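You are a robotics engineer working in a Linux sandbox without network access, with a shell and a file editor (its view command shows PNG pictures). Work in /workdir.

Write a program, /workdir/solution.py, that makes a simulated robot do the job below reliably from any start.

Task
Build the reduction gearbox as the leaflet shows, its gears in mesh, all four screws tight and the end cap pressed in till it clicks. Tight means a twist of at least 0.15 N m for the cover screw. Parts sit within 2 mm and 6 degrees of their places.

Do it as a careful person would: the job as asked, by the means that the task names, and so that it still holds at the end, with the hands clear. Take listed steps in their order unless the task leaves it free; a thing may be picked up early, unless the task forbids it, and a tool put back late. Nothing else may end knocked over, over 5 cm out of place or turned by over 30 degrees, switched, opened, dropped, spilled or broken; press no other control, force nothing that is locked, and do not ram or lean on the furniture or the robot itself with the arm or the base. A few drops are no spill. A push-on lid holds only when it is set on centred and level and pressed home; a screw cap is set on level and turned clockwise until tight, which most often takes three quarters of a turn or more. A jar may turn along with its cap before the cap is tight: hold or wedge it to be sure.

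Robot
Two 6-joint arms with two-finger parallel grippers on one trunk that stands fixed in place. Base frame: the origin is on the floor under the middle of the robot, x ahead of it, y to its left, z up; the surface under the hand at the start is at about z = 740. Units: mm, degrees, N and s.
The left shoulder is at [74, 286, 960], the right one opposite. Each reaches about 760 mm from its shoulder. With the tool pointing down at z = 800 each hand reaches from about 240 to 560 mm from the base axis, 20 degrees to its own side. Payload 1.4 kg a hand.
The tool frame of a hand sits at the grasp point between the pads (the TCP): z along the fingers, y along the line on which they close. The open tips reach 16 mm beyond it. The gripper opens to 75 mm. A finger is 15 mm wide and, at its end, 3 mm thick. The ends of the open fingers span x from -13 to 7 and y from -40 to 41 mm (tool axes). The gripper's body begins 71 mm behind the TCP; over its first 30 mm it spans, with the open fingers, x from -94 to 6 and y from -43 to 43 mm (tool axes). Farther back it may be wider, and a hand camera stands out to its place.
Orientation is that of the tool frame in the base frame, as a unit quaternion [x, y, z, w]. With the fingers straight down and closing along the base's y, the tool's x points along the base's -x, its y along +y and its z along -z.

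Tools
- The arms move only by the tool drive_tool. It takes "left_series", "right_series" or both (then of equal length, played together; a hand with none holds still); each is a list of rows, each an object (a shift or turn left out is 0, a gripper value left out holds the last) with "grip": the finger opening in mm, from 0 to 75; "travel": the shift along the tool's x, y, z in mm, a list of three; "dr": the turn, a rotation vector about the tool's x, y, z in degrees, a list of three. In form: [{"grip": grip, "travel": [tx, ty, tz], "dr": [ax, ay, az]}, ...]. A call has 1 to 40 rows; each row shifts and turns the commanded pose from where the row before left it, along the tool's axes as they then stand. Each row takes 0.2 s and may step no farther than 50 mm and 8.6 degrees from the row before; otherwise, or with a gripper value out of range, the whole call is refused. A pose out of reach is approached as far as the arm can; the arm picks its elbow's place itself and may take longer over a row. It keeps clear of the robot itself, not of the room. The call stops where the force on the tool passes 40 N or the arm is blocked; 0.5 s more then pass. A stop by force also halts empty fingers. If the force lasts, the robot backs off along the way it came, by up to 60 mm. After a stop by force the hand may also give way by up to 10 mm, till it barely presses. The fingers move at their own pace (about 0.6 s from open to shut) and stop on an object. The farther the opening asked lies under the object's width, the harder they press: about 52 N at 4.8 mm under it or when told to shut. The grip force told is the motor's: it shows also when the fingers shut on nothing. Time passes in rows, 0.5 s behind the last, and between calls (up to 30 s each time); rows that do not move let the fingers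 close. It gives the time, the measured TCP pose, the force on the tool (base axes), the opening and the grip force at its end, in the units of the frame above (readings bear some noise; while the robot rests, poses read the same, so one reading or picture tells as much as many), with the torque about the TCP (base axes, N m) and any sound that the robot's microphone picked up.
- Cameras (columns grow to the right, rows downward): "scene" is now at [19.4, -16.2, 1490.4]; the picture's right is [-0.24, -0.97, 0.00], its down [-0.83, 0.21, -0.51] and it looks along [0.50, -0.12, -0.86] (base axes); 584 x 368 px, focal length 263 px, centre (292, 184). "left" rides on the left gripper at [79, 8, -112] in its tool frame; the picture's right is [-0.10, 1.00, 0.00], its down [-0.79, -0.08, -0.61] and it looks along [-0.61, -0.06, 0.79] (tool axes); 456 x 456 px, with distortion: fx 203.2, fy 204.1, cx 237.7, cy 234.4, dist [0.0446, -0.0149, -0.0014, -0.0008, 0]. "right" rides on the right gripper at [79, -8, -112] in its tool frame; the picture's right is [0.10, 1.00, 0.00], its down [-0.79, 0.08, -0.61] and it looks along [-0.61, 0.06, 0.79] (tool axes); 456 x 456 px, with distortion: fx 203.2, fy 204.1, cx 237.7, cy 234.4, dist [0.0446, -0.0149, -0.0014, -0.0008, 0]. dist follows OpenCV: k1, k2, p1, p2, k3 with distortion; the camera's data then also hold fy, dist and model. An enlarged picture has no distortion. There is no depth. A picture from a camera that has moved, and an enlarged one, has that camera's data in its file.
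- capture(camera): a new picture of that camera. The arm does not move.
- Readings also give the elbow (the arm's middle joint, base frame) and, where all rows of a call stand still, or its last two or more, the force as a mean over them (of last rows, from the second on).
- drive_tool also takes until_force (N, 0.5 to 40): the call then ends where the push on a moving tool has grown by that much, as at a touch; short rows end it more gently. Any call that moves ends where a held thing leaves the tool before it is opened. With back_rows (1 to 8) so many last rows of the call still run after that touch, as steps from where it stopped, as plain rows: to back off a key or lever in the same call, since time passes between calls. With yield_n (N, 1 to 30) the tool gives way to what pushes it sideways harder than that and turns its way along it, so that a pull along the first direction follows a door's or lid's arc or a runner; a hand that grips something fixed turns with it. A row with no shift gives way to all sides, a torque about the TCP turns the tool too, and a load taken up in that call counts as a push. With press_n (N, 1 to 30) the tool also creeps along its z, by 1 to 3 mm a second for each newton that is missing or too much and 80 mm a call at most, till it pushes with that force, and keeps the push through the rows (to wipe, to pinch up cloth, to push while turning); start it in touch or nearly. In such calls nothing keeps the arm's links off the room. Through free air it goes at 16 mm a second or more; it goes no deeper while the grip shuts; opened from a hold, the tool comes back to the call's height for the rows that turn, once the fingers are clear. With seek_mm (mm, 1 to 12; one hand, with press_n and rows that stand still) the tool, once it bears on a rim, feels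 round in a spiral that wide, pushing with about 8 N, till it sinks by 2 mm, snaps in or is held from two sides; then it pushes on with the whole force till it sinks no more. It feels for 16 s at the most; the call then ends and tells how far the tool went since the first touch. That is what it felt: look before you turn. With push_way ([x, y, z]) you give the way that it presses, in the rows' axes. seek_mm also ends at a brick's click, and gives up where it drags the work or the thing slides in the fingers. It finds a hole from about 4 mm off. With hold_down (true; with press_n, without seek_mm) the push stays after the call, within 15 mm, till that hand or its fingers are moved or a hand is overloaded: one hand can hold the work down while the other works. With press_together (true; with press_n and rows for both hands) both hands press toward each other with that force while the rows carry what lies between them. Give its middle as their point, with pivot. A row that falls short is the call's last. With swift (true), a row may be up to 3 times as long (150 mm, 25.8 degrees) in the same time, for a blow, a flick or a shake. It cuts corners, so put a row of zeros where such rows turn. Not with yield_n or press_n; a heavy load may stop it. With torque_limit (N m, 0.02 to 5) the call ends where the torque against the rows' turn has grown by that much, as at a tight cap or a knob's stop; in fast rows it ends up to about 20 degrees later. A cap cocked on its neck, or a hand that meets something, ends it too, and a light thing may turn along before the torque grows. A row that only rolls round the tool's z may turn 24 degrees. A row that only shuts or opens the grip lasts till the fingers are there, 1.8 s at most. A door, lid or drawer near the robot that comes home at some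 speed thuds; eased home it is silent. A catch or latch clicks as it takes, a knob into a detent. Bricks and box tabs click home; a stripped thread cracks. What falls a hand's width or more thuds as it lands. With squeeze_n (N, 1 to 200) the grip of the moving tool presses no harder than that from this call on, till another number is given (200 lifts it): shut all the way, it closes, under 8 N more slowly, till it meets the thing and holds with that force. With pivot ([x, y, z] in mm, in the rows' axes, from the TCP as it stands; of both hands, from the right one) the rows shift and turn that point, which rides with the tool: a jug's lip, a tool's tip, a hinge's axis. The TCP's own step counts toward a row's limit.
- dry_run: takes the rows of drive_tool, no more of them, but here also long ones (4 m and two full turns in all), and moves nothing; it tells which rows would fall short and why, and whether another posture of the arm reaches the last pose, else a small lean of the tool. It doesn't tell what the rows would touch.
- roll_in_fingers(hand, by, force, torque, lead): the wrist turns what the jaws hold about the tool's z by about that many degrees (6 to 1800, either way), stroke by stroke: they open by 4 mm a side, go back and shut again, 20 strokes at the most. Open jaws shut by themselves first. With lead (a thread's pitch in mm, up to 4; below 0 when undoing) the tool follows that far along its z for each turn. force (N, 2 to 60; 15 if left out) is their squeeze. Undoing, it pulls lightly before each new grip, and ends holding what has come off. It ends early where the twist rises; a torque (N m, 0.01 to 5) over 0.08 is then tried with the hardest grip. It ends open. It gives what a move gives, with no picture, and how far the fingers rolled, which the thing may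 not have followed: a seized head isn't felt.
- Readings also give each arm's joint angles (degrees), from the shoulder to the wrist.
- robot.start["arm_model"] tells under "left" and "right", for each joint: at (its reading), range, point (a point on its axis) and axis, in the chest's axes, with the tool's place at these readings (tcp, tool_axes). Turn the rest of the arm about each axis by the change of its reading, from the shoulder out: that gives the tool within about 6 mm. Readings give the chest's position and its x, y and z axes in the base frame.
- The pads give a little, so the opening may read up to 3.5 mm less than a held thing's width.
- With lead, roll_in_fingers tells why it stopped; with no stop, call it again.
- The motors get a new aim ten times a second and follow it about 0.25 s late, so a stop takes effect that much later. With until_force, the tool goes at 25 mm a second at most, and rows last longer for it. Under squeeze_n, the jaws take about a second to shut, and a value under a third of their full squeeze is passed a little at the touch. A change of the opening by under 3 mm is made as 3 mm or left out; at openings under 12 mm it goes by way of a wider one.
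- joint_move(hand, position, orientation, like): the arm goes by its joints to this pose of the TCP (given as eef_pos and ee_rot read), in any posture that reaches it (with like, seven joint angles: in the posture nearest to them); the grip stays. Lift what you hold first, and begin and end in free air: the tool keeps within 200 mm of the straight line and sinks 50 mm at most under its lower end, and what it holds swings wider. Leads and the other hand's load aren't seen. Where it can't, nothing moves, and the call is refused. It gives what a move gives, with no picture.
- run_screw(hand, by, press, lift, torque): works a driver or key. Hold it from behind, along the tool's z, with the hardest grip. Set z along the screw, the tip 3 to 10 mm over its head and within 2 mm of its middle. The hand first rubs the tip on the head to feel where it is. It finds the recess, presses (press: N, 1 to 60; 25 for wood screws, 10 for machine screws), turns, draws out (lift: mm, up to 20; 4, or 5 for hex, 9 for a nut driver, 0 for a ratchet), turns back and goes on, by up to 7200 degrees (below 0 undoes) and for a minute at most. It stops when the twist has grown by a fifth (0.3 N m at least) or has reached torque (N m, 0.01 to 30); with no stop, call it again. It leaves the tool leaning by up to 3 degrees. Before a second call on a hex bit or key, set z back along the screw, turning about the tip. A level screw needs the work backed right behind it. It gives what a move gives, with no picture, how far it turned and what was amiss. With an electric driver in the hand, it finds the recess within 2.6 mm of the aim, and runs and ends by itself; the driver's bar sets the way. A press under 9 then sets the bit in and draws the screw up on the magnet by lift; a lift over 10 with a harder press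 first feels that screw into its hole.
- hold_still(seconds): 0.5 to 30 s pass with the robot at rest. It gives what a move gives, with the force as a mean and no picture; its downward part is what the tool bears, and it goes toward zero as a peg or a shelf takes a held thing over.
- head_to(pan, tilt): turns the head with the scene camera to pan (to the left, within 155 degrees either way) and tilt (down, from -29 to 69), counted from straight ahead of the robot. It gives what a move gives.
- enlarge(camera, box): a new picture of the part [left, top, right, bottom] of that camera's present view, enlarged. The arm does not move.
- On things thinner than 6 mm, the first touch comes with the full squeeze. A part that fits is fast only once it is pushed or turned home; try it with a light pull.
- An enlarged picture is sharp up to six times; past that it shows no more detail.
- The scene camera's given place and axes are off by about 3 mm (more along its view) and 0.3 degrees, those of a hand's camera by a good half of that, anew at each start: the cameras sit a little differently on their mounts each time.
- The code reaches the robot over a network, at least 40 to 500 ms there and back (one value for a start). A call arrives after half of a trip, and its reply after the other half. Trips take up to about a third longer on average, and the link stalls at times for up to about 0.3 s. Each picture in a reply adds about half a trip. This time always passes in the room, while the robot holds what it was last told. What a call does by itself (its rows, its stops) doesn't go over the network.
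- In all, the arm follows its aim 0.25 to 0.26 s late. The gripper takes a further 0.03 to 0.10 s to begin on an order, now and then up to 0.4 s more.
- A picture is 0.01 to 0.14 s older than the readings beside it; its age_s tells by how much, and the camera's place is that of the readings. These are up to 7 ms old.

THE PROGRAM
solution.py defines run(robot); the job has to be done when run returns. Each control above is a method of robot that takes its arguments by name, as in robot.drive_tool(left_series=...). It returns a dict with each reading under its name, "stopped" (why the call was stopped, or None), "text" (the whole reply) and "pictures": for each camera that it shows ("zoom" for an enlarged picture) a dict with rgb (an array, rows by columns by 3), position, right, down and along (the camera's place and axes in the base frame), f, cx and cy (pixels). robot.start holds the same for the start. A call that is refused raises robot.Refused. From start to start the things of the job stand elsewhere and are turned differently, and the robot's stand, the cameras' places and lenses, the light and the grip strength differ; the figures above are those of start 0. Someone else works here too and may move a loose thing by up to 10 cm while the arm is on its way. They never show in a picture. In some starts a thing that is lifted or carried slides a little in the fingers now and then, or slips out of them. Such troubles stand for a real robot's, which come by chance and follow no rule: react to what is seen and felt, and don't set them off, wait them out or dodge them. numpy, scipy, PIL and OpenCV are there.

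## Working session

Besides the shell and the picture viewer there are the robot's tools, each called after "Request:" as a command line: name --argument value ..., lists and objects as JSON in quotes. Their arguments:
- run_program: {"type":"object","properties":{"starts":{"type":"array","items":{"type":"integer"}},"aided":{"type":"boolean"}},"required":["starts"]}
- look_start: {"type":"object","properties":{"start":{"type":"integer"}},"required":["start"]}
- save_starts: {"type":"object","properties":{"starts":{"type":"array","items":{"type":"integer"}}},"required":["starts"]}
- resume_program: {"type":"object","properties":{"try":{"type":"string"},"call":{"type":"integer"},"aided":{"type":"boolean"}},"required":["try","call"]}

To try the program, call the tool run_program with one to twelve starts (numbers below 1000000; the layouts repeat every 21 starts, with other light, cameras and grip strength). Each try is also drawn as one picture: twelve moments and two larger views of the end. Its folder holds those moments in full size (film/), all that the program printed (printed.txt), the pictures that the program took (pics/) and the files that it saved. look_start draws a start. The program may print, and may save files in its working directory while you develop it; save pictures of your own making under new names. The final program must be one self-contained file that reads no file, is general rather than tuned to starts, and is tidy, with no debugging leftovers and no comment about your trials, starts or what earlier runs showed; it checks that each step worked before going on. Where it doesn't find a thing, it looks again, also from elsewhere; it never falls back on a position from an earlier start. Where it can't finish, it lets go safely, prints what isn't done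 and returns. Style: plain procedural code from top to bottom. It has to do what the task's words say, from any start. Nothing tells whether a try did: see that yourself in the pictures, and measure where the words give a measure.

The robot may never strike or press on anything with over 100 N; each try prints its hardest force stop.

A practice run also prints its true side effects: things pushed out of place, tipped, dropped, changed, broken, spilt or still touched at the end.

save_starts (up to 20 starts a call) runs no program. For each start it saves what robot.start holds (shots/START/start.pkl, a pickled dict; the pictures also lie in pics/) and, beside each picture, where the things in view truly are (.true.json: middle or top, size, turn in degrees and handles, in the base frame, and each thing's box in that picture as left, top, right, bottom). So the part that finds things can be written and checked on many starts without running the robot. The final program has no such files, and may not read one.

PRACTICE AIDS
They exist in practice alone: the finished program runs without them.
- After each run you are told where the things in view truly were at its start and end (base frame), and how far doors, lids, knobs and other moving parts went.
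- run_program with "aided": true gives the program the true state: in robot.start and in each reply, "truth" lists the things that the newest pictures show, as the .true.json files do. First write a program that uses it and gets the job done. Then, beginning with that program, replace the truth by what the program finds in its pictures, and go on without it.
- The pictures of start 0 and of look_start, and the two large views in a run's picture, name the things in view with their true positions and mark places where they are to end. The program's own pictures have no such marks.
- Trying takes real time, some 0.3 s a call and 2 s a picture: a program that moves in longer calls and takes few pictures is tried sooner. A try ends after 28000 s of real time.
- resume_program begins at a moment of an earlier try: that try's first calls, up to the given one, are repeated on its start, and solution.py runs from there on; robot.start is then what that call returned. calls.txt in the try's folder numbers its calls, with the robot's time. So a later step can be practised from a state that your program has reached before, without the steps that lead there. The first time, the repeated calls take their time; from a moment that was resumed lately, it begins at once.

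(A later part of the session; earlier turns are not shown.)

```bash
cd /workdir && cat src/5_motion.py
```

```text
# ---------------------------------------------------------------- keeping clear

MARGINS = {1: np.inf, 3: 3.0, 6: 1.0, 12: 0.3}   # what it costs a grasp to come so near to something


def built():
    """The kinds and poses of the parts that are in the gearbox so far."""
    return [(kind, state["housing"]["pose"] @ seat) for kind, seat in state["built"]]


def obstacles(*spared):
    """Maps of the heights of everything but some things, as they are and widened by each margin."""
    heights = state["fixtures"].copy()
    things = [(thing["kind"], thing["pose"]) for thing in state["things"] if id(thing) not in map(id, spared)] + built()
    for kind, pose in sorted(things, key=lambda item: not SHAPES[item[0]]["hollows"]):
        for block in SHAPES[kind]["blocks"]:
            points = apply(pose, block_points(block, 3))
            paint(heights, points, points[:, 2].max())
        for hollow in SHAPES[kind]["hollows"]:
            paint(heights, apply(pose, block_points(hollow, 3)), pose[2, 3] + max(hollow[5], 0), lower=True)
    return {margin: cv2.dilate(heights, round_kernel(margin)) for margin in (0, *MARGINS)}


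def clearance(heights, poses, points):
    """For each pose, by how much the points of its frame stay above a map."""
    places = apply(poses, points)
    return (places[..., 2] - look_up(heights, places)).min(-1)


def crowding(maps, poses, points):
    """For each pose, the cost of how near the points of its frame come to other things."""
    cost = np.zeros(poses.shape[:-2])
    near = cost == 0
    for margin, price in sorted(MARGINS.items(), reverse=True):
        near[near] = clearance(maps[margin], poses[near], points) < 0
        cost[near] += price
    return cost


def hand_points(hand):
    """Points on the hand and on what it holds, in the tool frame."""
    points = [both_fingers(opening(hand)), body_points(hand)]
    if state["held"][hand]:
        thing, grasp = state["held"][hand]
        points += [apply(inv(grasp), block_points(block, 8)) for block in SHAPES[thing["kind"]]["blocks"]]
    return np.vstack(points)


def lifted(hand, pose, level):
    """A tool pose brought up to a level, and leaning outward as far as the arm needs to get there."""
    place = np.maximum(pose[:3, 3], [-np.inf, -np.inf, level])
    axis = np.cross(place - arm_base(hand), Z)
    poses = frame(place) @ turn(axis / norm(axis), np.arange(0, 41, 2)) @ frame(axes=pose[:3, :3])
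    return poses[np.minimum(room(hand, poses), 4).argmax()]


def route(hand, goal):
    """Tool poses up, across at the lowest level that clears everything, and down to the goal, with a halt at each corner."""
    start, points = tool(hand), hand_points(hand)
    heights = obstacles(state["held"][hand] and state["held"][hand][0])[12]
    for level in np.arange(BENCH + 40, BENCH + 300, 15):
        ends = np.array([lifted(hand, pose, level) for pose in (start, goal)])
        joints = np.clip(inverse(hand, ends)[0], LIMITS[:, 0] + [0, 0, 18, 0, 0, 0] + 1, LIMITS[:, 1] - 1)
        path = forward(hand, np.linspace(*joints, 50))
        if clearance(heights, path, points).min() > 14 and trunk_room(path).min() > min(0, *trunk_room(ends)) - 5:
            break
    steps = inv(path[:-1]) @ path[1:]
    pace = max(max(norm(six[:3]) / 44, norm(six[3:]) / 7.8) for six in map(untwist, steps))
    path = forward(hand, np.linspace(*joints, int(49 * pace) + 2))
    return [path[0], *path, path[-1], goal]


def travel(hand, goal, grip=None):
    """Takes a hand to a pose in free air, with the other arm out of its way."""
    for other in SIDE:
        if other != hand:
            park(other)
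    state["parked"].discard(hand)
    move(hand, route(hand, goal), grip=grip, step=45)


def park(hand):
    rest = frame([90, 570 * SIDE[hand], 1000]) @ pointing(83 * SIDE[hand], 0)
    for _ in range(3):
        if hand not in state["parked"]:
            drive(hand, route(hand, rest), step=45)
        if norm((rest - tool(hand))[:3, 3]) < 80:
            state["parked"].add(hand)


def viewpoints(hand, target, ranges=(90, 140)):
    """Free tool poses from which the hand camera looks steeply at a point, past the fingers."""
    azimuth = heading(target - arm_base(hand))
    poses = np.array([frame(target) @ pointing(azimuth + aside, tilt) @ frame([-ahead, 0, -far]) for far in ranges
                      for tilt, ahead in ((0, -20), (15, -10), (-20, -20), (30, 10), (45, 35))
                      for aside in (0, 25, -25, 50, -50, 80, -80)])
    return poses[(room(hand, poses) > 10) & (clearance(obstacles()[12], poses, hand_points(hand)) > 25)]


# ---------------------------------------------------------------- calibration

SIGHTINGS = 4   # of the housing, for each arm


def calibrate_camera(hand):
    """Finds where the hand camera sits on the gripper, from the outline of the open fingers."""
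    points, tangents = [], []
    for side in (1, -1):
        corners = (FINGER_EDGE + Y * opening(hand) / 2) * [1, side, 1]
        for a, b in zip(corners, corners[1:]):
            shares = np.linspace(0.12, 0.88, 24) if norm(b - a) > 5 else np.linspace(0.3, 0.7, 4)
            points.append(a + np.outer(shares, b - a))
            tangents.append(np.tile(side * (b - a) / norm(b - a), (len(shares), 1)))
    model = {"points": np.vstack(points), "tangents": np.vstack(tangents), "polarity": -np.ones(len(np.vstack(points)))}
    lens = dict(state["lens"][hand], pose=state["mount"][hand])
    view = dict(zoom(hand, lens, model["points"] * [1, 1.15, 1]), pose=lens["pose"])
    pose, quality = fit(view, model, np.eye(4), (2, 2, 2, 0.12, 0.12, 0.12), reaches=(14, 12, 8, 5, 3, 2.5))
    if quality > 0.5:
        state["mount"][hand] = inv(pose) @ lens["pose"]
    return quality > 0.5


def solve_offsets(sightings):
    """Finds the offsets of the joint readings and the housing's pose that agree best with the
    sightings. Gives how far each sighting is off then, in units of the usual scatter."""
    guess, before = state["housing"]["pose"], np.ravel([state["offsets"][hand] for hand in SIDE])

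    def unpack(numbers):
        return dict(zip(SIDE, numbers[3:].reshape(2, 6))), guess @ twist(np.r_[numbers[:2], 0, 0, 0, numbers[2]])

    def errors(numbers):
        offsets, housing = unpack(numbers)
        misses = [untwist(inv(housing) @ shifted_joints(hand, read, offsets[hand]) @ seen)
                  for hand, read, seen in sightings]
        return np.r_[(np.array(misses) / [1, 1, 1.3, 0.35, 0.35, 0.25]).ravel(), numbers[:3] / [5, 5, 1], numbers[3:] / 1.7]

    solution = least_squares(errors, np.r_[0, 0, 0, before], loss="soft_l1")
    state["offsets"], pose = unpack(solution.x)
    return pose, abs(solution.fun[:-15]).reshape(-1, 6).max(1)


def calibrate_arms():
    """Looks at the housing from several postures of each arm that can get there. Gives its pose."""
    sightings, pose = [], state["housing"]["pose"]
    state["ready"], views = set(), {hand: viewpoints(hand, apply(pose, Z * FLANGE)) for hand in SIDE}
    for hand, poses in views.items():
        if len(poses) < np.clip(max(map(len, views.values())), SIGHTINGS, 12):
            continue
        poses = poses[room(hand, poses) >= min(25, np.sort(room(hand, poses))[-min(len(poses), 8)])]
        joints, order = inverse(hand, poses)[0], [0]
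        while len(order) < SIGHTINGS:
            order.append(norm((joints[:, None] - joints[order]) / [1, 1, 1, 1, 1, 2], axis=2).min(1).argmax())
        for count, index in enumerate(sorted(order, key=lambda k: joints[k, 5])):
            travel(hand, poses[index], grip=75)
            if hand not in state["mounted"] and calibrate_camera(hand):
                state["mounted"].add(hand)
            view = camera_view(hand, surround(SHAPES["housing"], pose, 25 if count else 55))
            guesses = [pose @ frame(Z * rise) @ turn(Z, yaw) for rise in (0, -12, 12) for yaw in (0, -4, 4)]
            seen, _ = match(view, SHAPES["housing"], guesses, 25 if count else 55, (15, 15, 15, 4, 4, 4))
            seen, quality = fit(view, SHAPES["housing"], seen, (15, 15, 15, 4, 4, 4))
            if quality > 0.55:
                sightings.append((hand, read_pose(hand), inv(tool(hand)) @ seen))
                pose, misses = solve_offsets(sightings)
        agreeing = sightings and sum(misses[[seen[0] == hand for seen in sightings]] < 4)
        require(agreeing and agreeing >= SIGHTINGS - 1, "the sightings of the housing disagree")
        state["ready"].add(hand)
    require(state["ready"], "the housing is out of reach")
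    return pose


# ---------------------------------------------------------------- surveying

def head_tiles():
    for hand in SIDE:
        park(hand)
    whole = state["lens"]["scene"]
    return [enlarged("scene", whole, pixels(whole, [x, y, BENCH]), whole["f"] / 950) for x, y in TILES]


def loose(kind):
    """The things of a kind that aren't built in yet, the nearest to the gearbox first."""
    return sorted((thing for thing in state["things"] if thing["kind"] == kind),
                  key=lambda thing: norm((thing["pose"] - state["housing"]["pose"])[:2, 3]))


def wanted():
    """How many parts of each kind are still to be built in."""
    return {kind: count - [other for other, _ in state["built"]].count(kind) for kind, count in COUNTS.items()}


def on_gearbox(thing):
    place = apply(inv(state["housing"]["pose"]), thing["pose"][:3, 3])
    return place[2] > 4 and abs(place[0]) < 94 and abs(place[1]) < 48


def survey(tiles):
    """Maps the bench anew from the head camera's pictures. Parts known to lie on the gearbox are kept,
    and so are those that aren't recognised this time if there is still something in their place."""
    view = stitch([dict(tile, pose=state["head error"] @ tile["pose"]) for tile in tiles])
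    masks, housing = colours(view), state["housing"]
    covered = any(thing["kind"] == "cover" and on_gearbox(thing) for thing in state["things"])
    pose = None if covered else find_slab(view, gearbox_shape())
    if pose is not None:
        housing["pose"] = pose if pose[:3, 0] @ housing["pose"][:3, 0] > 0 else pose @ turn(Z, 180)
    things = [thing for thing in state["things"] if thing is not housing and on_gearbox(thing)] + [housing]
    for kind, pose in [(thing["kind"], thing["pose"]) for thing in things] + built():
        hide_thing(view, kind, pose)
    missing = {kind: count - [thing["kind"] for thing in things].count(kind) for kind, count in wanted().items()}
    pose = find_slab(view, SHAPES["cover"]) if missing["cover"] else None
    if pose is not None:
        things.append({"kind": "cover", "pose": pose})
        hide_thing(view, "cover", pose)
    state["mat"], state["fixtures"] = hide_clutter(view, masks)
    racks = add_fixtures(view, masks, state["fixtures"])
    things += find_loose(view, masks, missing, racks)
    for thing in state["things"]:
        kind = thing["kind"]
        if kind in COUNTS and [other["kind"] for other in things].count(kind) < wanted()[kind]:
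            inside = silhouette(view, SHAPES[kind]["blocks"], thing["pose"])
            if (inside & masks["thing"] & (view["free"] > 0)).sum() > inside.sum() / 2:
                things.append(thing)
    state["things"] = things


def calibrate():
    """Maps the bench, calibrates the arms on the housing, and fits the head camera to them."""
    tiles = head_tiles()
    survey(tiles)
    view = camera_view("scene", surround(SHAPES["housing"], state["housing"]["pose"], 25))
    seen, quality = match(view, SHAPES["housing"], [state["housing"]["pose"]], 15, (20, 20, 20, 3, 3, 3))
    require(quality > 0.5, "the housing isn't found")
    correction = calibrate_arms() @ inv(seen)
    require(norm(apply(correction, seen[:3, 3]) - seen[:3, 3]) < 35, "the housing has been moved")
    state["head error"] = correction @ state["head error"]
    survey(tiles)


def scan(kind):
    """Searches the bench with the hand cameras for parts of a kind that the head camera doesn't see."""
    for hand in sorted(state["ready"], key=lambda hand: (hand == "left") == (kind in ("screw", "cap", "cover"))):
        for x, y in ((440, 190), (560, 330), (460, 470), (580, 60), (380, 20), (340, 350)):
            missing = wanted()[kind] - len(loose(kind))
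            spot = np.array([x, y * SIDE[hand], BENCH])
            poses = viewpoints(hand, spot, ranges=(190, 150))
            if missing <= 0 or not len(poses):
                continue
            travel(hand, poses[0], grip=75)
            view = stitch([camera_view(hand, spot + 150 * np.array([X, -X, Y, -Y]))])
            masks = colours(view)
            view["free"] *= state["mat"]
            for other in [(thing["kind"], thing["pose"]) for thing in state["things"]] + built():
                hide_thing(view, *other)
            racks = add_fixtures(view, masks, state["fixtures"].copy())
            state["things"] += find_loose(view, masks, dict(dict.fromkeys(COUNTS, 0), **{kind: missing}), racks)
    if not loose(kind):
        state["ruled out"] = []


def wake(robot):
    """Takes note of the cameras, and turns the head to the bench."""
    state.update(robot=robot, read=dict(robot.start), heard="", things=[], built=[], shunned=[], parked=set(),
                 mounted=set(), ready=set(), housing={"kind": "housing", "pose": standing(500, 0, 90)},
                 held=dict.fromkeys(SIDE), offsets=dict.fromkeys(SIDE, np.zeros(6)),
                 fixtures=np.full(MAP_SIZE, BENCH + 120, "f4"))
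    state["head error"], state["ruled out"] = np.eye(4), []
    state["lens"] = {hand: as_view(robot.start["pictures"][hand]) for hand in SIDE}
    state["mount"] = {hand: inv(read_pose(hand)) @ state["lens"][hand]["pose"] for hand in SIDE}
    call("head_to", pan=0, tilt=58)
    state["lens"]["scene"] = as_view(call("capture", camera="scene")["pictures"]["scene"])
```

```bash
cd /workdir && sed -n 1,330p src/6_grasps.py
```

```text
# ---------------------------------------------------------------- choosing grasps

def hold(width, low, tilt, cost=0.0, at=np.eye(4), depth=2.0):
    """A way to hold a thing: in the frame at, the fingers lean by tilt and reach down to the height low."""
    axes, pad = pointing(0, tilt), np.array([3 * np.clip(tilt / 20, -1, 1), 0, 16 - depth])
    below = min(apply(axes, [[6, 0, 16], [-6, 0, 16]] - pad)[:, 2])
    return {"pose": at @ frame(Z * (low - below)) @ axes @ frame(-pad), "width": width, "cost": cost}


def tumbled_holds(kind, *sites):
    """Ways to hold a shaft that has fallen over, from any side at some sites of (height, width, cost)."""
    ways = [{"pose": frame(height * Z) @ pointing(0, angle) @ frame(-10 * Z), "width": width, "cost": cost}
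            for height, width, cost in sites for angle in range(-180, 180, 6)]
    return [way for way in ways if distance(SHAPES[kind], apply(way["pose"], both_fingers(way["width"] + 3))).min() > 1]


def lying_holds():
    """Ways to take a lying screw square by its head."""
    return [hold(13, -4.7, tilt, 0, frame(20 * Z) @ turn(Y, -78) @ turn(Z, way), 3)
            for tilt in (-33, -27, -15, 0, 15, 28, 36, 43) for way in (0, 180)]


def askew_holds():
    """Ways to take a lying screw at any angle to its axis, round its middle or its head."""
    ways = []
    for skew in np.arange(0.0, 360, 18):
        across, along = abs(np.cos(np.radians(skew))), abs(np.sin(np.radians(skew)))
        for height, width in [(12, min(13 * across + 24 * along, 25))] + [(20, 15)] * int(along < 0.7):
            at = frame(Z * height) @ turn(Y, -78) @ turn(Z, skew)
            ways += [hold(width, -0.5 - 0.21 * height, tilt, across * along, at, 3) for tilt in (-15, 0, 15, 28, 36, 43, 48)]
    return ways


def wall_holds(width, low, depth, places):
    """Ways to pinch a wall of the housing or the cover; a place is (x, y, the wall's heading, cost)."""
    return [hold(width, low, tilt, cost, turn(Z, half) @ frame([x, y, 0]) @ turn(Z, angle + way), depth)
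            for x, y, angle, cost in places for half in (0, 180) for way in (0, 180)
            for tilt in (0, 10, 20, 28, 35, 39, 43, 47)]


TILTS = (0, 10, 20, 28, 35, 42, -12)
HOLDS = {
    "cover": [hold(42, 9, tilt, depth=4) for tilt in TILTS],
    "bearing": [hold(28, 2.5, tilt) for tilt in TILTS + (46, 49)],
    "cap": [hold(34, 4.5, tilt) for tilt in TILTS + (49,)],
    "cluster": [hold(17.1, 38.5, tilt, depth=3) for tilt in TILTS + (50, 58)],
    "output": [hold(11.6, 56, tilt, depth=9) for tilt in TILTS + (50, 57, 64, 70)],
    "screw": [hold(13, 16.5, tilt) for tilt in TILTS] + lying_holds(),
}
HOLDS["pinion"] = HOLDS["output"]
TUMBLED_HOLDS = {"output": tumbled_holds("output", (60, 11.6, 0.5), (15, 62, 3)),
                 "pinion": tumbled_holds("pinion", (60, 11.6, 0.5), (30.5, 35, 3)),
                 "cluster": tumbled_holds("cluster", (30.5, 62, 3))}
SLIDING_HOLDS = {
    "housing": wall_holds(11, 22, 12, [(0, 42.5, 0, 0), (35, 42.5, 0, 1), (-35, 42.5, 0, 1)])
    + wall_holds(14, 22, 12, [(87, 0, 90, 1.5)]),
    "cover": wall_holds(42, 9, 4, [(0, 0, 0, 0), (35, 0, 0, 0.3)])
    + wall_holds(8.5, 9, 4, [(45 + 17.5 * np.sin(angle), 17.5 * np.cos(angle), -np.degrees(angle), 1)
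                             for angle in np.radians(np.arange(0, 181, 15))]),
}
PRESSING_HOLDS = {
    "bearing": [hold(19, 8, tilt) for tilt in TILTS],
    "cocked": [hold(0, 8, tilt, at=frame(3 * np.sign(tilt) * X), depth=0) for tilt in TILTS],
    "cap": [hold(0, 12, tilt) for tilt in TILTS],
}
REGRASP = 2.0   # what it costs to set a thing down and take it up again
RELEASE = 2.5   # the gap that the fingers need to let go of a thing


def blindness(maps, poses):
    """For each tool pose, the cost of something that stands between the hand camera and the fingertips."""
    sights = np.linspace([(0, -8, 12), (0, 8, 12)], [(79, 0, -112)] * 2, 20)[2:].reshape(-1, 3)
    return 4.0 * (clearance(maps[3], poses, sights) < -10)


def grazing(poses, in_gearbox):
    """For each tool pose, the cost of a hand camera that hangs too low for a good view of a seat."""
    eye = apply(poses, [(79, 0, -112)])[..., 0, 2] - BENCH - FLANGE
    return np.where(poses[..., 2, 0] < -0.7, np.inf, in_gearbox * np.maximum(55 - eye, 0) / 12)


def effort(hand, poses, width, gap, maps):
    """What it costs to have the hand at tool poses with each finger a gap away from the thing."""
    tilt, slant = 180 - lean(poses), abs(poses[..., 2, 1])
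    cost = np.where((tilt < 72) & (slant < 0.65) & (hand in state["ready"]), (tilt / 45) ** 2 + 4 * slant ** 2, np.inf)
    for failed in state["shunned"]:
        cost += 2 * (norm((poses - failed)[..., :2, 3], axis=-1) < 30) * (norm((poses - failed)[..., :3, :3], axis=(-2, -1)) < 0.5)
    near = poses[np.isfinite(cost)]
    reach = np.minimum(room(hand, near), room(hand, raised(near, 50)) + 4)
    cost[np.isfinite(cost)] += np.where(reach > 6, np.clip(1 - reach / 40, 0, 1) + (inverse(hand, near)[0][:, 5] / 130) ** 2, np.inf)
    near = poses[np.isfinite(cost)]
    fingers = np.vstack([both_fingers(width + 2 * gap), both_fingers(width + 4)])
    hitting = clearance(maps[12], near, body_points(hand)) < 4
    cost[np.isfinite(cost)] += np.where(hitting, np.inf, crowding(maps, near, fingers) + (gap > RELEASE) * blindness(maps, near))
    return cost


def grasp_costs(kind, poses, gap, maps, ways=None):
    """For each pose of a thing, and each hand's ways to hold it: the least cost, and the grasp for that."""
    spins = turn(Z, np.arange(0, 360, 180 if SHAPES[kind]["hollows"] else 15))
    costs, grasps = [], []
    for hand in SIDE:
        for way in ways or HOLDS[kind]:
            choice = spins @ way["pose"]
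            cost = effort(hand, np.array(poses)[:, None] @ choice, way["width"], gap, maps)
            costs.append(cost.min(1) + way["cost"] / 2)
            grasps.append(choice[cost.argmin(1)])
    return np.transpose(costs), np.swapaxes(grasps, 0, 1)


def ground(maps):
    """For each spot of the map: its place, the free space round it (below zero within things) and how far it is from an arm."""
    free = (state["mat"] & (maps[1] <= BENCH)).astype("u1")
    places = MAP_CORNER - np.indices(MAP_SIZE).transpose(1, 2, 0)
    space = cv2.distanceTransform(free, cv2.DIST_L2, 5) - cv2.distanceTransform(1 - free, cv2.DIST_L2, 5)
    return places, space, np.min([norm(places - arm_base(hand)[:2], axis=2) for hand in state["ready"]], 0)


def stage_poses(thing, maps):
    """Poses on free spots of the mat in which a thing can be set down: upright or as it has lain, and a shaft
    that lies head down also halfway up."""
    kind, leaning = thing["kind"], lean(thing["pose"])
    places, space, far = ground(maps)
    merit = np.where((space > 32) & (far > 270) & (far < 560), np.minimum(space, 75) - abs(far - 380) / 5, -np.inf)
    if kind == "cover":
        turns = [(0, azimuth) for azimuth in np.arange(0.0, 180, 15)]
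    else:
        leans = [leaning] * int(leaning > 30) + [*RESTING_LEANS[kind][:1]] * int(kind in SHAFTS and leaning > 95)
        turns = [(angle, azimuth) for angle in leans for azimuth in np.arange(0.0, 360, 30)]
        turns += [(0, 0)] * (kind != "screw" or not turns)
    poses = []
    while np.isfinite(merit.max()) and len(poses) < 12 * len(turns):
        spot = places[np.unravel_index(merit.argmax(), MAP_SIZE)]
        merit[norm(places - spot, axis=2) < 70] = -np.inf
        for pose in (resting(kind, spot, *angles) for angles in turns):
            points = apply(pose, SHAPES[kind]["points"])
            if look_up(state["mat"], points).all() and look_up(maps[12], points).max() <= BENCH:
                poses.append(pose)
    return poses


def plan_carry(thing, targets, maps):
    """The first carry on the cheapest way to bring a thing to one of some targets, with up to two stops on the bench."""
    kind = thing["kind"]
    ways = HOLDS[kind] + (TUMBLED_HOLDS.get(kind, []) if lean(thing["pose"]) > 30 else [])
    (wide,), (wide_grasps,) = grasp_costs(kind, [thing["pose"]], 6, maps, ways)
    (tight,), (tight_grasps,) = grasp_costs(kind, [thing["pose"]], 3, maps, ways)
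    taking = np.minimum(wide, tight + 1.5)
    goals, onward = targets, [0.0] * len(targets)
    putting, releases = grasp_costs(kind, goals, RELEASE, maps, ways)
    putting += grazing(np.array(goals)[:, None] @ releases, goals[0][2, 3] > BENCH + 10)
    stages = stage_poses(thing, maps) if (taking + putting).min() > taking.min() + putting.min() + REGRASP else []
    if stages:
        costs, grasps = grasp_costs(kind, stages, 6, maps, ways)
        last = REGRASP + (costs + putting.min(0)).min(1)
        onward += list(np.minimum(last, REGRASP + ((costs[:, None] + costs).min(2) + last).min(1)))
        goals, putting, releases = goals + stages, np.vstack([putting, costs]), np.vstack([releases, grasps])
    total = taking + putting + np.array(onward)[:, None]
    goal, k = np.unravel_index(total.argmin(), total.shape)
    grasp, gap = (wide_grasps[k], 6) if wide[k] <= taking[k] else (tight_grasps[k], 3)
    return {"cost": total.min(), "thing": thing, "hand": list(SIDE)[k // len(ways)], "grasp": grasp, "gap": gap,
            "width": ways[k % len(ways)]["width"], "final": goal < len(targets),
            "target": goals[goal] @ releases[goal, k] @ inv(grasp)}


def plan_snatch(thing, maps):
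    """A carry to open ground for a lying screw that the fingers can take only askew, so that it may turn in them."""
    pose = thing["pose"] = resting("screw", middle_of("screw", thing["pose"]), 78, heading(thing["pose"][:3, 2]))
    stages, plans = np.reshape(stage_poses(thing, maps), (-1, 4, 4)), [{"cost": np.inf}]
    for hand in SIDE:
        for way in askew_holds():
            taking = effort(hand, pose @ way["pose"][None], way["width"], 4, maps)[0] + way["cost"] + 2 * REGRASP
            if np.isfinite(taking) and len(stages):
                total = taking + effort(hand, stages @ way["pose"], way["width"], 6, maps) + np.arange(len(stages)) / 50
                plans.append({"cost": total.min(), "thing": thing, "hand": hand, "grasp": way["pose"], "gap": 4, "askew": True,
                              "width": way["width"], "final": False, "target": stages[total.argmin()]})
    return min(plans, key=lambda plan: plan["cost"])


def rake_spot(kind, pose):
    """The top of a flat thing where a fingertip gets hold of it: a screw's head, else the middle."""
    return np.r_[apply(pose, 20 * Z * (kind == "screw"))[:2], top_of(kind, pose)]


def plan_rake(thing, maps):
    """A stroke of the closed fingertips that draws a flat thing to open ground or toward an arm.
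    The hand reaches farthest when it is rolled on its side."""
    kind, plans = thing["kind"], [{"cost": np.inf}]
    _, space, far = ground(maps)
    strokes = np.vstack([length * turn(Z, np.arange(0, 360, 15))[:, :3, 0] for length in range(20, 61, 5)])
    lanes = middle_of(kind, thing["pose"]) + strokes[:, None] * np.linspace(0, 1, 12)[:, None]
    widths = look_up(space, lanes)
    merit = np.minimum(widths, 30) - 1.5 * np.maximum(look_up(far, lanes), 600)
    gain = (merit[:, -1] - merit[:, 0]) * (widths.min(1) >= min(widths[0, 0] - 1, 19)) - norm(strokes, axis=1) / 20
    stroke, spot = strokes[gain.argmax()], rake_spot(kind, thing["pose"])
    for hand in state["ready"] if gain.max() > 5 else ():
        choices = (-20, 15, 30, 42, 50, 55), (0, 70, -70, 100, -100), range(-60, 61, 20), (2, 7)[:1 + (kind == "screw")]
        tilts, rolls, asides, behinds = np.reshape(np.meshgrid(*choices), (4, -1))
        axes = pointing(heading(spot - arm_base(hand)) + asides, tilts) @ turn(Z, rolls)
        corners = apply(axes, [(x, y, 16) for x in (-6, 6) for y in (-1, 1)])
        touches = frame(-corners[np.arange(len(axes)), corners[..., 2].argmin(1)] - np.outer(behinds, stroke / norm(stroke))) @ axes
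        poses = frame(spot + np.array([25 * Z, 2 * Z, 2 * Z + stroke / 2, 2 * Z + stroke]))[:, None] @ touches
        cost = 8 + (tilts / 45) ** 2 + abs(rolls) / 100 + abs(asides) / 200 + crowding(maps, poses, both_fingers(0)).max(0) / 4
        cost += blindness(maps, poses[1]) - (behinds > 2)
        cost[(room(hand, poses).min(0) < 3) | (clearance(maps[6], poses, body_points(hand)).min(0) < 3)] = np.inf
        plans.append({"cost": cost.min(), "thing": thing, "hand": hand, "touch": touches[cost.argmin()], "stroke": stroke})
    return min(plans, key=lambda plan: plan["cost"])


def plan_slide(thing, unfitness, parts):
    """The cheapest straight slide of the housing or the cover to a place that is fit for the work. Movable
    parts are in its way if it would meet them, or if the housing would end between them and the arms."""
    kind, slab = thing["kind"], SHAPES[thing["kind"]]["blocks"][0][:5]
    maps, rim = obstacles(thing, *parts), outline(*slab, 1, 8)[0]
    steps = np.mgrid[-280:41:20, -240:241:20, -75:76:15].reshape(3, -1).T[:, None] * np.linspace(0, 1, 11)[:, None]
    paths = frame(steps * [1, 1, 0]) @ thing["pose"] @ turn(Z, steps[..., 2])
    cost = 2 * norm(steps[:, -1] / [100, 100, 60], axis=1) + crowding(maps, paths[:, 1:], rim).max(1)
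    for margin, price in ((8, np.inf), (20, 1), (35, 1)):
        cost[~look_up(cv2.erode(state["mat"].astype("u1"), round_kernel(margin)), apply(paths[:, -1], rim)).all(1)] += price
    cost[np.isfinite(cost)] += unfitness(paths[np.isfinite(cost), -1], maps)
    in_way = np.zeros((len(paths), len(parts)), bool)
    for k, part in enumerate(parts):
        spot, size = middle_of(part["kind"], part["pose"]), max(block[2] for block in SHAPES[part["kind"]]["blocks"])
        in_way[:, k] = (block_distance(apply(inv(paths), [spot]), slab + (-99, 99)) < size + 14).any((1, 2))
        back = min(((arm_base(hand) - spot) * [1, 1, 0] for hand in SIDE), key=norm)
        if kind == "housing" and norm(back) > 500:
            lane = spot + np.outer([40, 80, 120], back / norm(back))
            in_way[:, k] |= (block_distance(apply(inv(paths[:, -1]), lane), slab + (-99, 99)) < 15).any(1)
    cost += REGRASP * in_way.sum(1)
    cheapest, plans = np.argsort(cost)[:150], [{"cost": np.inf}]
    for hand in SIDE:
        ways = SLIDING_HOLDS[kind]
        starting = np.array([effort(hand, thing["pose"] @ way["pose"][None], way["width"], 6, maps)[0] + way["cost"] for way in ways])
        for way in (ways[k] for k in np.argsort(starting)[:25] if np.isfinite(starting[k])):
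            total = cost[cheapest] + way["cost"] + 2 * effort(hand, paths[cheapest, ::2] @ way["pose"], way["width"], 6, maps).max(1)
            k = cheapest[total.argmin()]
            plans.append({"cost": total.min(), "thing": thing, "hand": hand, "grasp": way["pose"], "gap": 6,
                          "width": way["width"], "path": paths[k], "in way": [parts[n] for n in np.flatnonzero(in_way[k])]})
    return min(plans, key=lambda plan: plan["cost"])


# ---------------------------------------------------------------- looking with the hand camera

def holding(hand):
    """The kind of the thing in a hand, and its pose."""
    thing, grasp = state["held"][hand]
    return thing["kind"], tool(hand) @ inv(grasp)


def look(camera, model, poses, span, spread, before=(), least=0.45, **scene):
    """Where a camera finds a thing that is expected at one of some poses behind others, or None."""
    view = dict(camera_view(camera, surround(model, poses[0], np.max(span) + 6)), **scene)
    for other in before:
        hide_thing(view, *other)
    pose, quality = recognise(view, model, poses, span, spread)
    return pose if quality > least else None


def look_in_hand(hand):
    """Measures how the thing sits in the fingers; it may have slid or swung between the pads.
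    A screw that is seen along its axis shows only where its head is."""
    require(opening(hand) > 6, "the part has slipped out of the fingers")
    thing, grasp = state["held"][hand]
    model, pad, eye = SHAPES[thing["kind"]], frame(12 * Z), (grasp @ state["mount"][hand])[:3, 3]
    spread = (2, 2, 2, 3, 3, 1.5 if model["hollows"] else 0.01)
    near = [(x, 0, 0, 0, 0, 0) for x in (0, -3, 3)]
    far = [(x, 0, z, 0, swing, 0) for x in (0, -4, 4) for z in (0, -4, 4, 8) for swing in (0, -5, 5, -10, 10, -17, 17)]
    if thing["kind"] == "screw" and norm(eye[:2]) < 0.4 * eye[2]:
        spread, far = (2, 2, 0.1, 0.1, 0.1, 0.01), [(x, 0, 0, 0, 0, 0) for x in (-1.5, 1.5, 5)]
    for slips in (near, far):
        guesses = [tool(hand) @ pad @ twist(slip) @ inv(grasp @ pad) for slip in slips]
        seen = look(hand, model, guesses, (1, 2.5), spread, least=0.5)
        if seen is not None:
            state["held"][hand] = thing, inv(seen) @ tool(hand)
            return
    raise Trouble("the part doesn't sit in the fingers as it should")


def look_at_gearbox(hand, span, *before):
    """The housing's pose as a hand camera sees it now, past some things and what the hand holds."""
    before += (holding(hand),) if state["held"][hand] else ()
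    ahead = (tool(hand) @ state["mount"][hand])[:3, 2] * [1, 1, 0]
    guesses = [frame(share * span * ahead) @ state["housing"]["pose"] for share in (0, -0.4, 0.4)]
    seen = look(hand, gearbox_shape(), guesses, span, (6, 6, 5, 0.7, 0.7, 2), before, least=0.5)
    require(seen is not None, "the gearbox isn't seen where it was")
    state["housing"]["pose"] = standing(*apply(seen, Z * FLANGE)[:2], heading(seen[:3, 0]))
    return seen


# ---------------------------------------------------------------- moving things on the bench

def top_of(kind, pose):
    return max(apply(pose, block_points(block, 3))[:, 2].max() for block in SHAPES[kind]["blocks"])


def forget(thing):
    state["things"] = [other for other in state["things"] if other is not thing]


def locate(hand, thing, pose, span, doubt):
    """Where the hand camera finds a resting thing within span mm of a pose. One that leans may also point
    up to doubt degrees another way, and where that is any way, a shaft may also lean otherwise or stand."""
    kind, middle = thing["kind"], middle_of(thing["kind"], pose)
    doubt = min(doubt, 8) if on_gearbox(thing) else doubt
    turns = sorted(range(-doubt, doubt + 1, 8), key=abs) if lean(pose) > 12 else [0]
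    guesses = [frame(middle) @ turn(Z, angle) @ frame(-middle) @ pose for angle in turns]
    if kind in SHAFTS and doubt > 90:
        guesses += [standing(*middle[:2], heading(pose[:3, 1]) - 90)] + resting_poses(kind, middle) * (len(turns) > 1)
    least, spread = 0.38 if lean(pose) > 12 else 0.45, rest_spread(kind, pose, height=4)
    for reach in (span, span + 12):
        seen = look(hand, SHAPES[kind], guesses, reach, spread, least=least, heights=obstacles(thing)[0])
        if seen is not None:
            return seen
        call("hold_still", seconds=1)
    if kind != "housing":
        state["ruled out"].append((kind, thing["pose"]))
        forget(thing)
    raise Trouble(f"the {kind} isn't where it was")


def note(thing, seen):
    """Enters a thing in the map as a hand camera has seen it; small shifts are put down to the arm."""
    shift = middle_of(thing["kind"], thing["pose"]) - middle_of(thing["kind"], seen)
    thing["pose"] = frame(shift if norm(shift[:2]) < 7 else shift * Z) @ seen


def pick(plan):
    """Finds a thing with the hand camera and grasps it. Tells whether it did: a thing that is found
```

```bash
cd /workdir && sed -n 330,480p src/6_grasps.py
```

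```text
    """Finds a thing with the hand camera and grasps it. Tells whether it did: a thing that is found
    to lie otherwise than planned for is only noted."""
    hand, thing, grasp = plan["hand"], plan["thing"], plan["grasp"]
    kind, pose = thing["kind"], thing["pose"]
    above = top_of(kind, pose) - apply(pose @ grasp, both_fingers(0))[:, 2].min()
    travel(hand, raised(pose @ grasp, above + 35), grip=plan["width"] + 2 * plan["gap"])
    for span, doubt in ((24, 176), (6, 8), (4, 0), (4, 0)):
        pose = locate(hand, thing, pose, span, doubt)
        change = untwist(inv(thing["pose"]) @ pose)
        if norm(change[:3]) > 22 or norm(change[3:]) > 12:
            note(thing, pose)
            return False
        goal = raised(pose @ grasp, above + 6)
        if span < 24 and norm((goal - tool(hand))[:2, 3]) < 1.2:
            break
        move(hand, [goal])
    move(hand, [pose @ grasp], step=10)
    set_grip(hand, 0)
    centring = frame(Y * (inv(tool(hand)) @ pose @ grasp)[1, 3])
    state["held"][hand] = thing, inv(pose) @ tool(hand) @ centring
    if opening(hand) < 5 or abs(opening(hand) - plan["width"] + 1) > 3 and "askew" not in plan:
        let_go(hand, plan["gap"], above + 20)
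        raise Trouble(f"the fingers have missed the {kind}")
    return True


def let_go(hand, gap, rise):
    """Opens the fingers by a gap on each side and lifts the hand away."""
    state["held"][hand][0]["pose"], state["held"][hand] = holding(hand)[1], None
    set_grip(hand, opening(hand) + 1.2 + 2 * gap)
    move(hand, [raised(tool(hand), rise)], step=15)


def set_down(hand, target, square=True):
    """Sets the held thing down on the bench; if it was grasped square, after a look at how it sits."""
    travel(hand, raised(target @ state["held"][hand][1], 14))
    if square:
        with suppress(Trouble):
            look_in_hand(hand)
    thing, grasp = state["held"][hand]
    move(hand, [raised(target @ grasp, 5)], step=8)
    move(hand, [raised(target @ grasp, -1.5)], step=3)
    let_go(hand, 5, top_of(thing["kind"], target) - BENCH + 10)
    thing["pose"] = target


def put_away(hand):
    """Sets the held thing down on the nearest free spot that suits the way it is held."""
    thing, grasp = state["held"][hand]
    maps = obstacles(thing)
    spins = turn(Z, np.arange(0, 360, 360 if SHAPES[thing["kind"]]["hollows"] else 15))
    poses = (np.array(stage_poses(thing, maps)).reshape(-1, 1, 4, 4) @ spins).reshape(-1, 4, 4)
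    cost = effort(hand, poses @ grasp, opening(hand), 6, maps) + norm((poses - tool(hand))[:, :2, 3], axis=1) / 200
    set_down(hand, poses[cost.argmin()] if np.isfinite(cost).any() else thing["pose"])


def rake(plan):
    """Sets the closed fingertips on a flat thing with a light push and draws it along."""
    hand, thing, stroke = plan["hand"], plan["thing"], frame(plan["stroke"])
    kind, pose = thing["kind"], thing["pose"]
    travel(hand, raised(frame(rake_spot(kind, pose)) @ plan["touch"], 25), grip=0)
    for span, doubt, height in ((24, 176, 10), (6, 8, 6), (4, 8, 3)):
        pose = locate(hand, thing, pose, span, doubt)
        touch = frame(rake_spot(kind, pose)) @ plan["touch"]
        move(hand, [raised(touch, height)], step=10)
    commands = [straining(hand, raised(aim, -2), np.r_[-2 * Z, 0, 0, 0]) for aim in (touch, stroke @ touch)]
    move(hand, [raised(touch, -2), *commands, raised(stroke @ touch, 20)], step=4, start=raised(touch, height))
    move(hand, [lifted(hand, stroke @ touch, BENCH + 110)])
    note(thing, locate(hand, thing, frame(plan["stroke"] / 2) @ pose, 40, 176))


def plan_fetch(things, targets):
    """The best first move to bring one of some things to one of the targets."""
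    plans = []
    for thing in things:
        plans.append(plan_carry(thing, targets, obstacles(thing)))
        if plans[-1]["cost"] < 3:
            break
    for thing in things if min(plan["cost"] for plan in plans) > 7 else ():
        if thing["kind"] == "screw" and lean(thing["pose"]) > 45:
            plans.append(plan_snatch(thing, obstacles(thing)))
        if top_of(thing["kind"], thing["pose"]) < BENCH + 17:
            plans.append(plan_rake(thing, obstacles(thing)))
    return min(plans, key=lambda plan: plan["cost"])


def fetch(things, targets):
    """Takes up one of some things so that the hand can bring it to one of the targets. Where no one
    grasp will do, it moves the thing to a better spot first and takes it up anew. Gives the last plan."""
    for _ in range(8):
        plan = plan_fetch(things, targets)
        if np.isinf(plan["cost"]):
            forget(things[0])
            raise Trouble(f"the {things[0]['kind']} can't be grasped where it lies")
        if "stroke" in plan:
            rake(plan)
        elif pick(plan):
            if plan["final"]:
                return plan
            set_down(plan["hand"], plan["target"], "askew" not in plan)
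        things = [plan["thing"]]
    raise Trouble(f"the {things[0]['kind']} can't be brought to its place")


def slide(plan):
    """Pinches the housing or the cover and drags it along a path, with a level force that grows as needed."""
    hand, thing = plan["hand"], plan["thing"]
    pick(plan)
    command = aim = tool(hand)
    goal = plan["path"][-1] @ inv(thing["pose"]) @ command
    load, level = np.zeros(6), [0, 1, 5]
    for _ in range(40):
        here = tool(hand)
        left, lag = (np.r_[(pose - here)[:2, 3], untwist(pose @ inv(here))[5]] for pose in (goal, aim))
        if norm(left / [6, 6, 3]) < 1 or norm(load[:2]) > 32 or abs(load[5]) > 2.6:
            break
        give = jacobian(hand, here)[:, level]
        load[level] += np.linalg.solve(give.T / np.degrees(STIFFNESS) @ give, lag * [0.001, 0.001, np.radians(1)])
        left *= max(0, 1 - 1 / norm(left / [18, 18, 7]))
        aim = frame([-left[0], -left[1], 0]) @ frame(goal[:3, 3], (turn(Z, -left[2]) @ goal)[:3, :3])
        command, start = straining(hand, aim, load), command
        if drive(hand, [command], step=12, rest=1, start=start)["stopped"]:
            command = tool(hand)
            break
    drive(hand, [tool(hand)], step=12, rest=2, start=command)
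    let_go(hand, 6, 45)
    thing["pose"] = standing(*thing["pose"][:2, 3], heading(thing["pose"][:3, 0]))


def relocate(thing, unfitness):
    """Slides the housing or the cover to a better place if that pays, after clearing its way. Tells whether it did."""
    movable = [other for other in state["things"] if not SHAPES[other["kind"]]["hollows"]]
    for _ in range(12):
        present = unfitness(thing["pose"][None], obstacles(thing))[0]
        plan = plan_slide(thing, unfitness, movable) if present > 4 else {"cost": np.inf}
        if plan["cost"] + 1 >= present:
            break
        if not plan["in way"]:
            slide(plan)
            return True
        part = max(plan["in way"], key=lambda part: top_of(part["kind"], part["pose"]))
        maps = obstacles(part)
        for heights in maps.values():
            paint(heights, apply(plan["path"], outline(0, 0, 115, 70, 30, 0, 20)[0]).reshape(-1, 3), BENCH + 60)
        targets = stage_poses(part, maps)
        if targets and np.isfinite(plan_fetch([part], targets)["cost"]):
            carry = fetch([part], targets)
            set_down(carry["hand"], carry["target"])
        else:
            movable = [other for other in movable if other is not part]
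    return False
```

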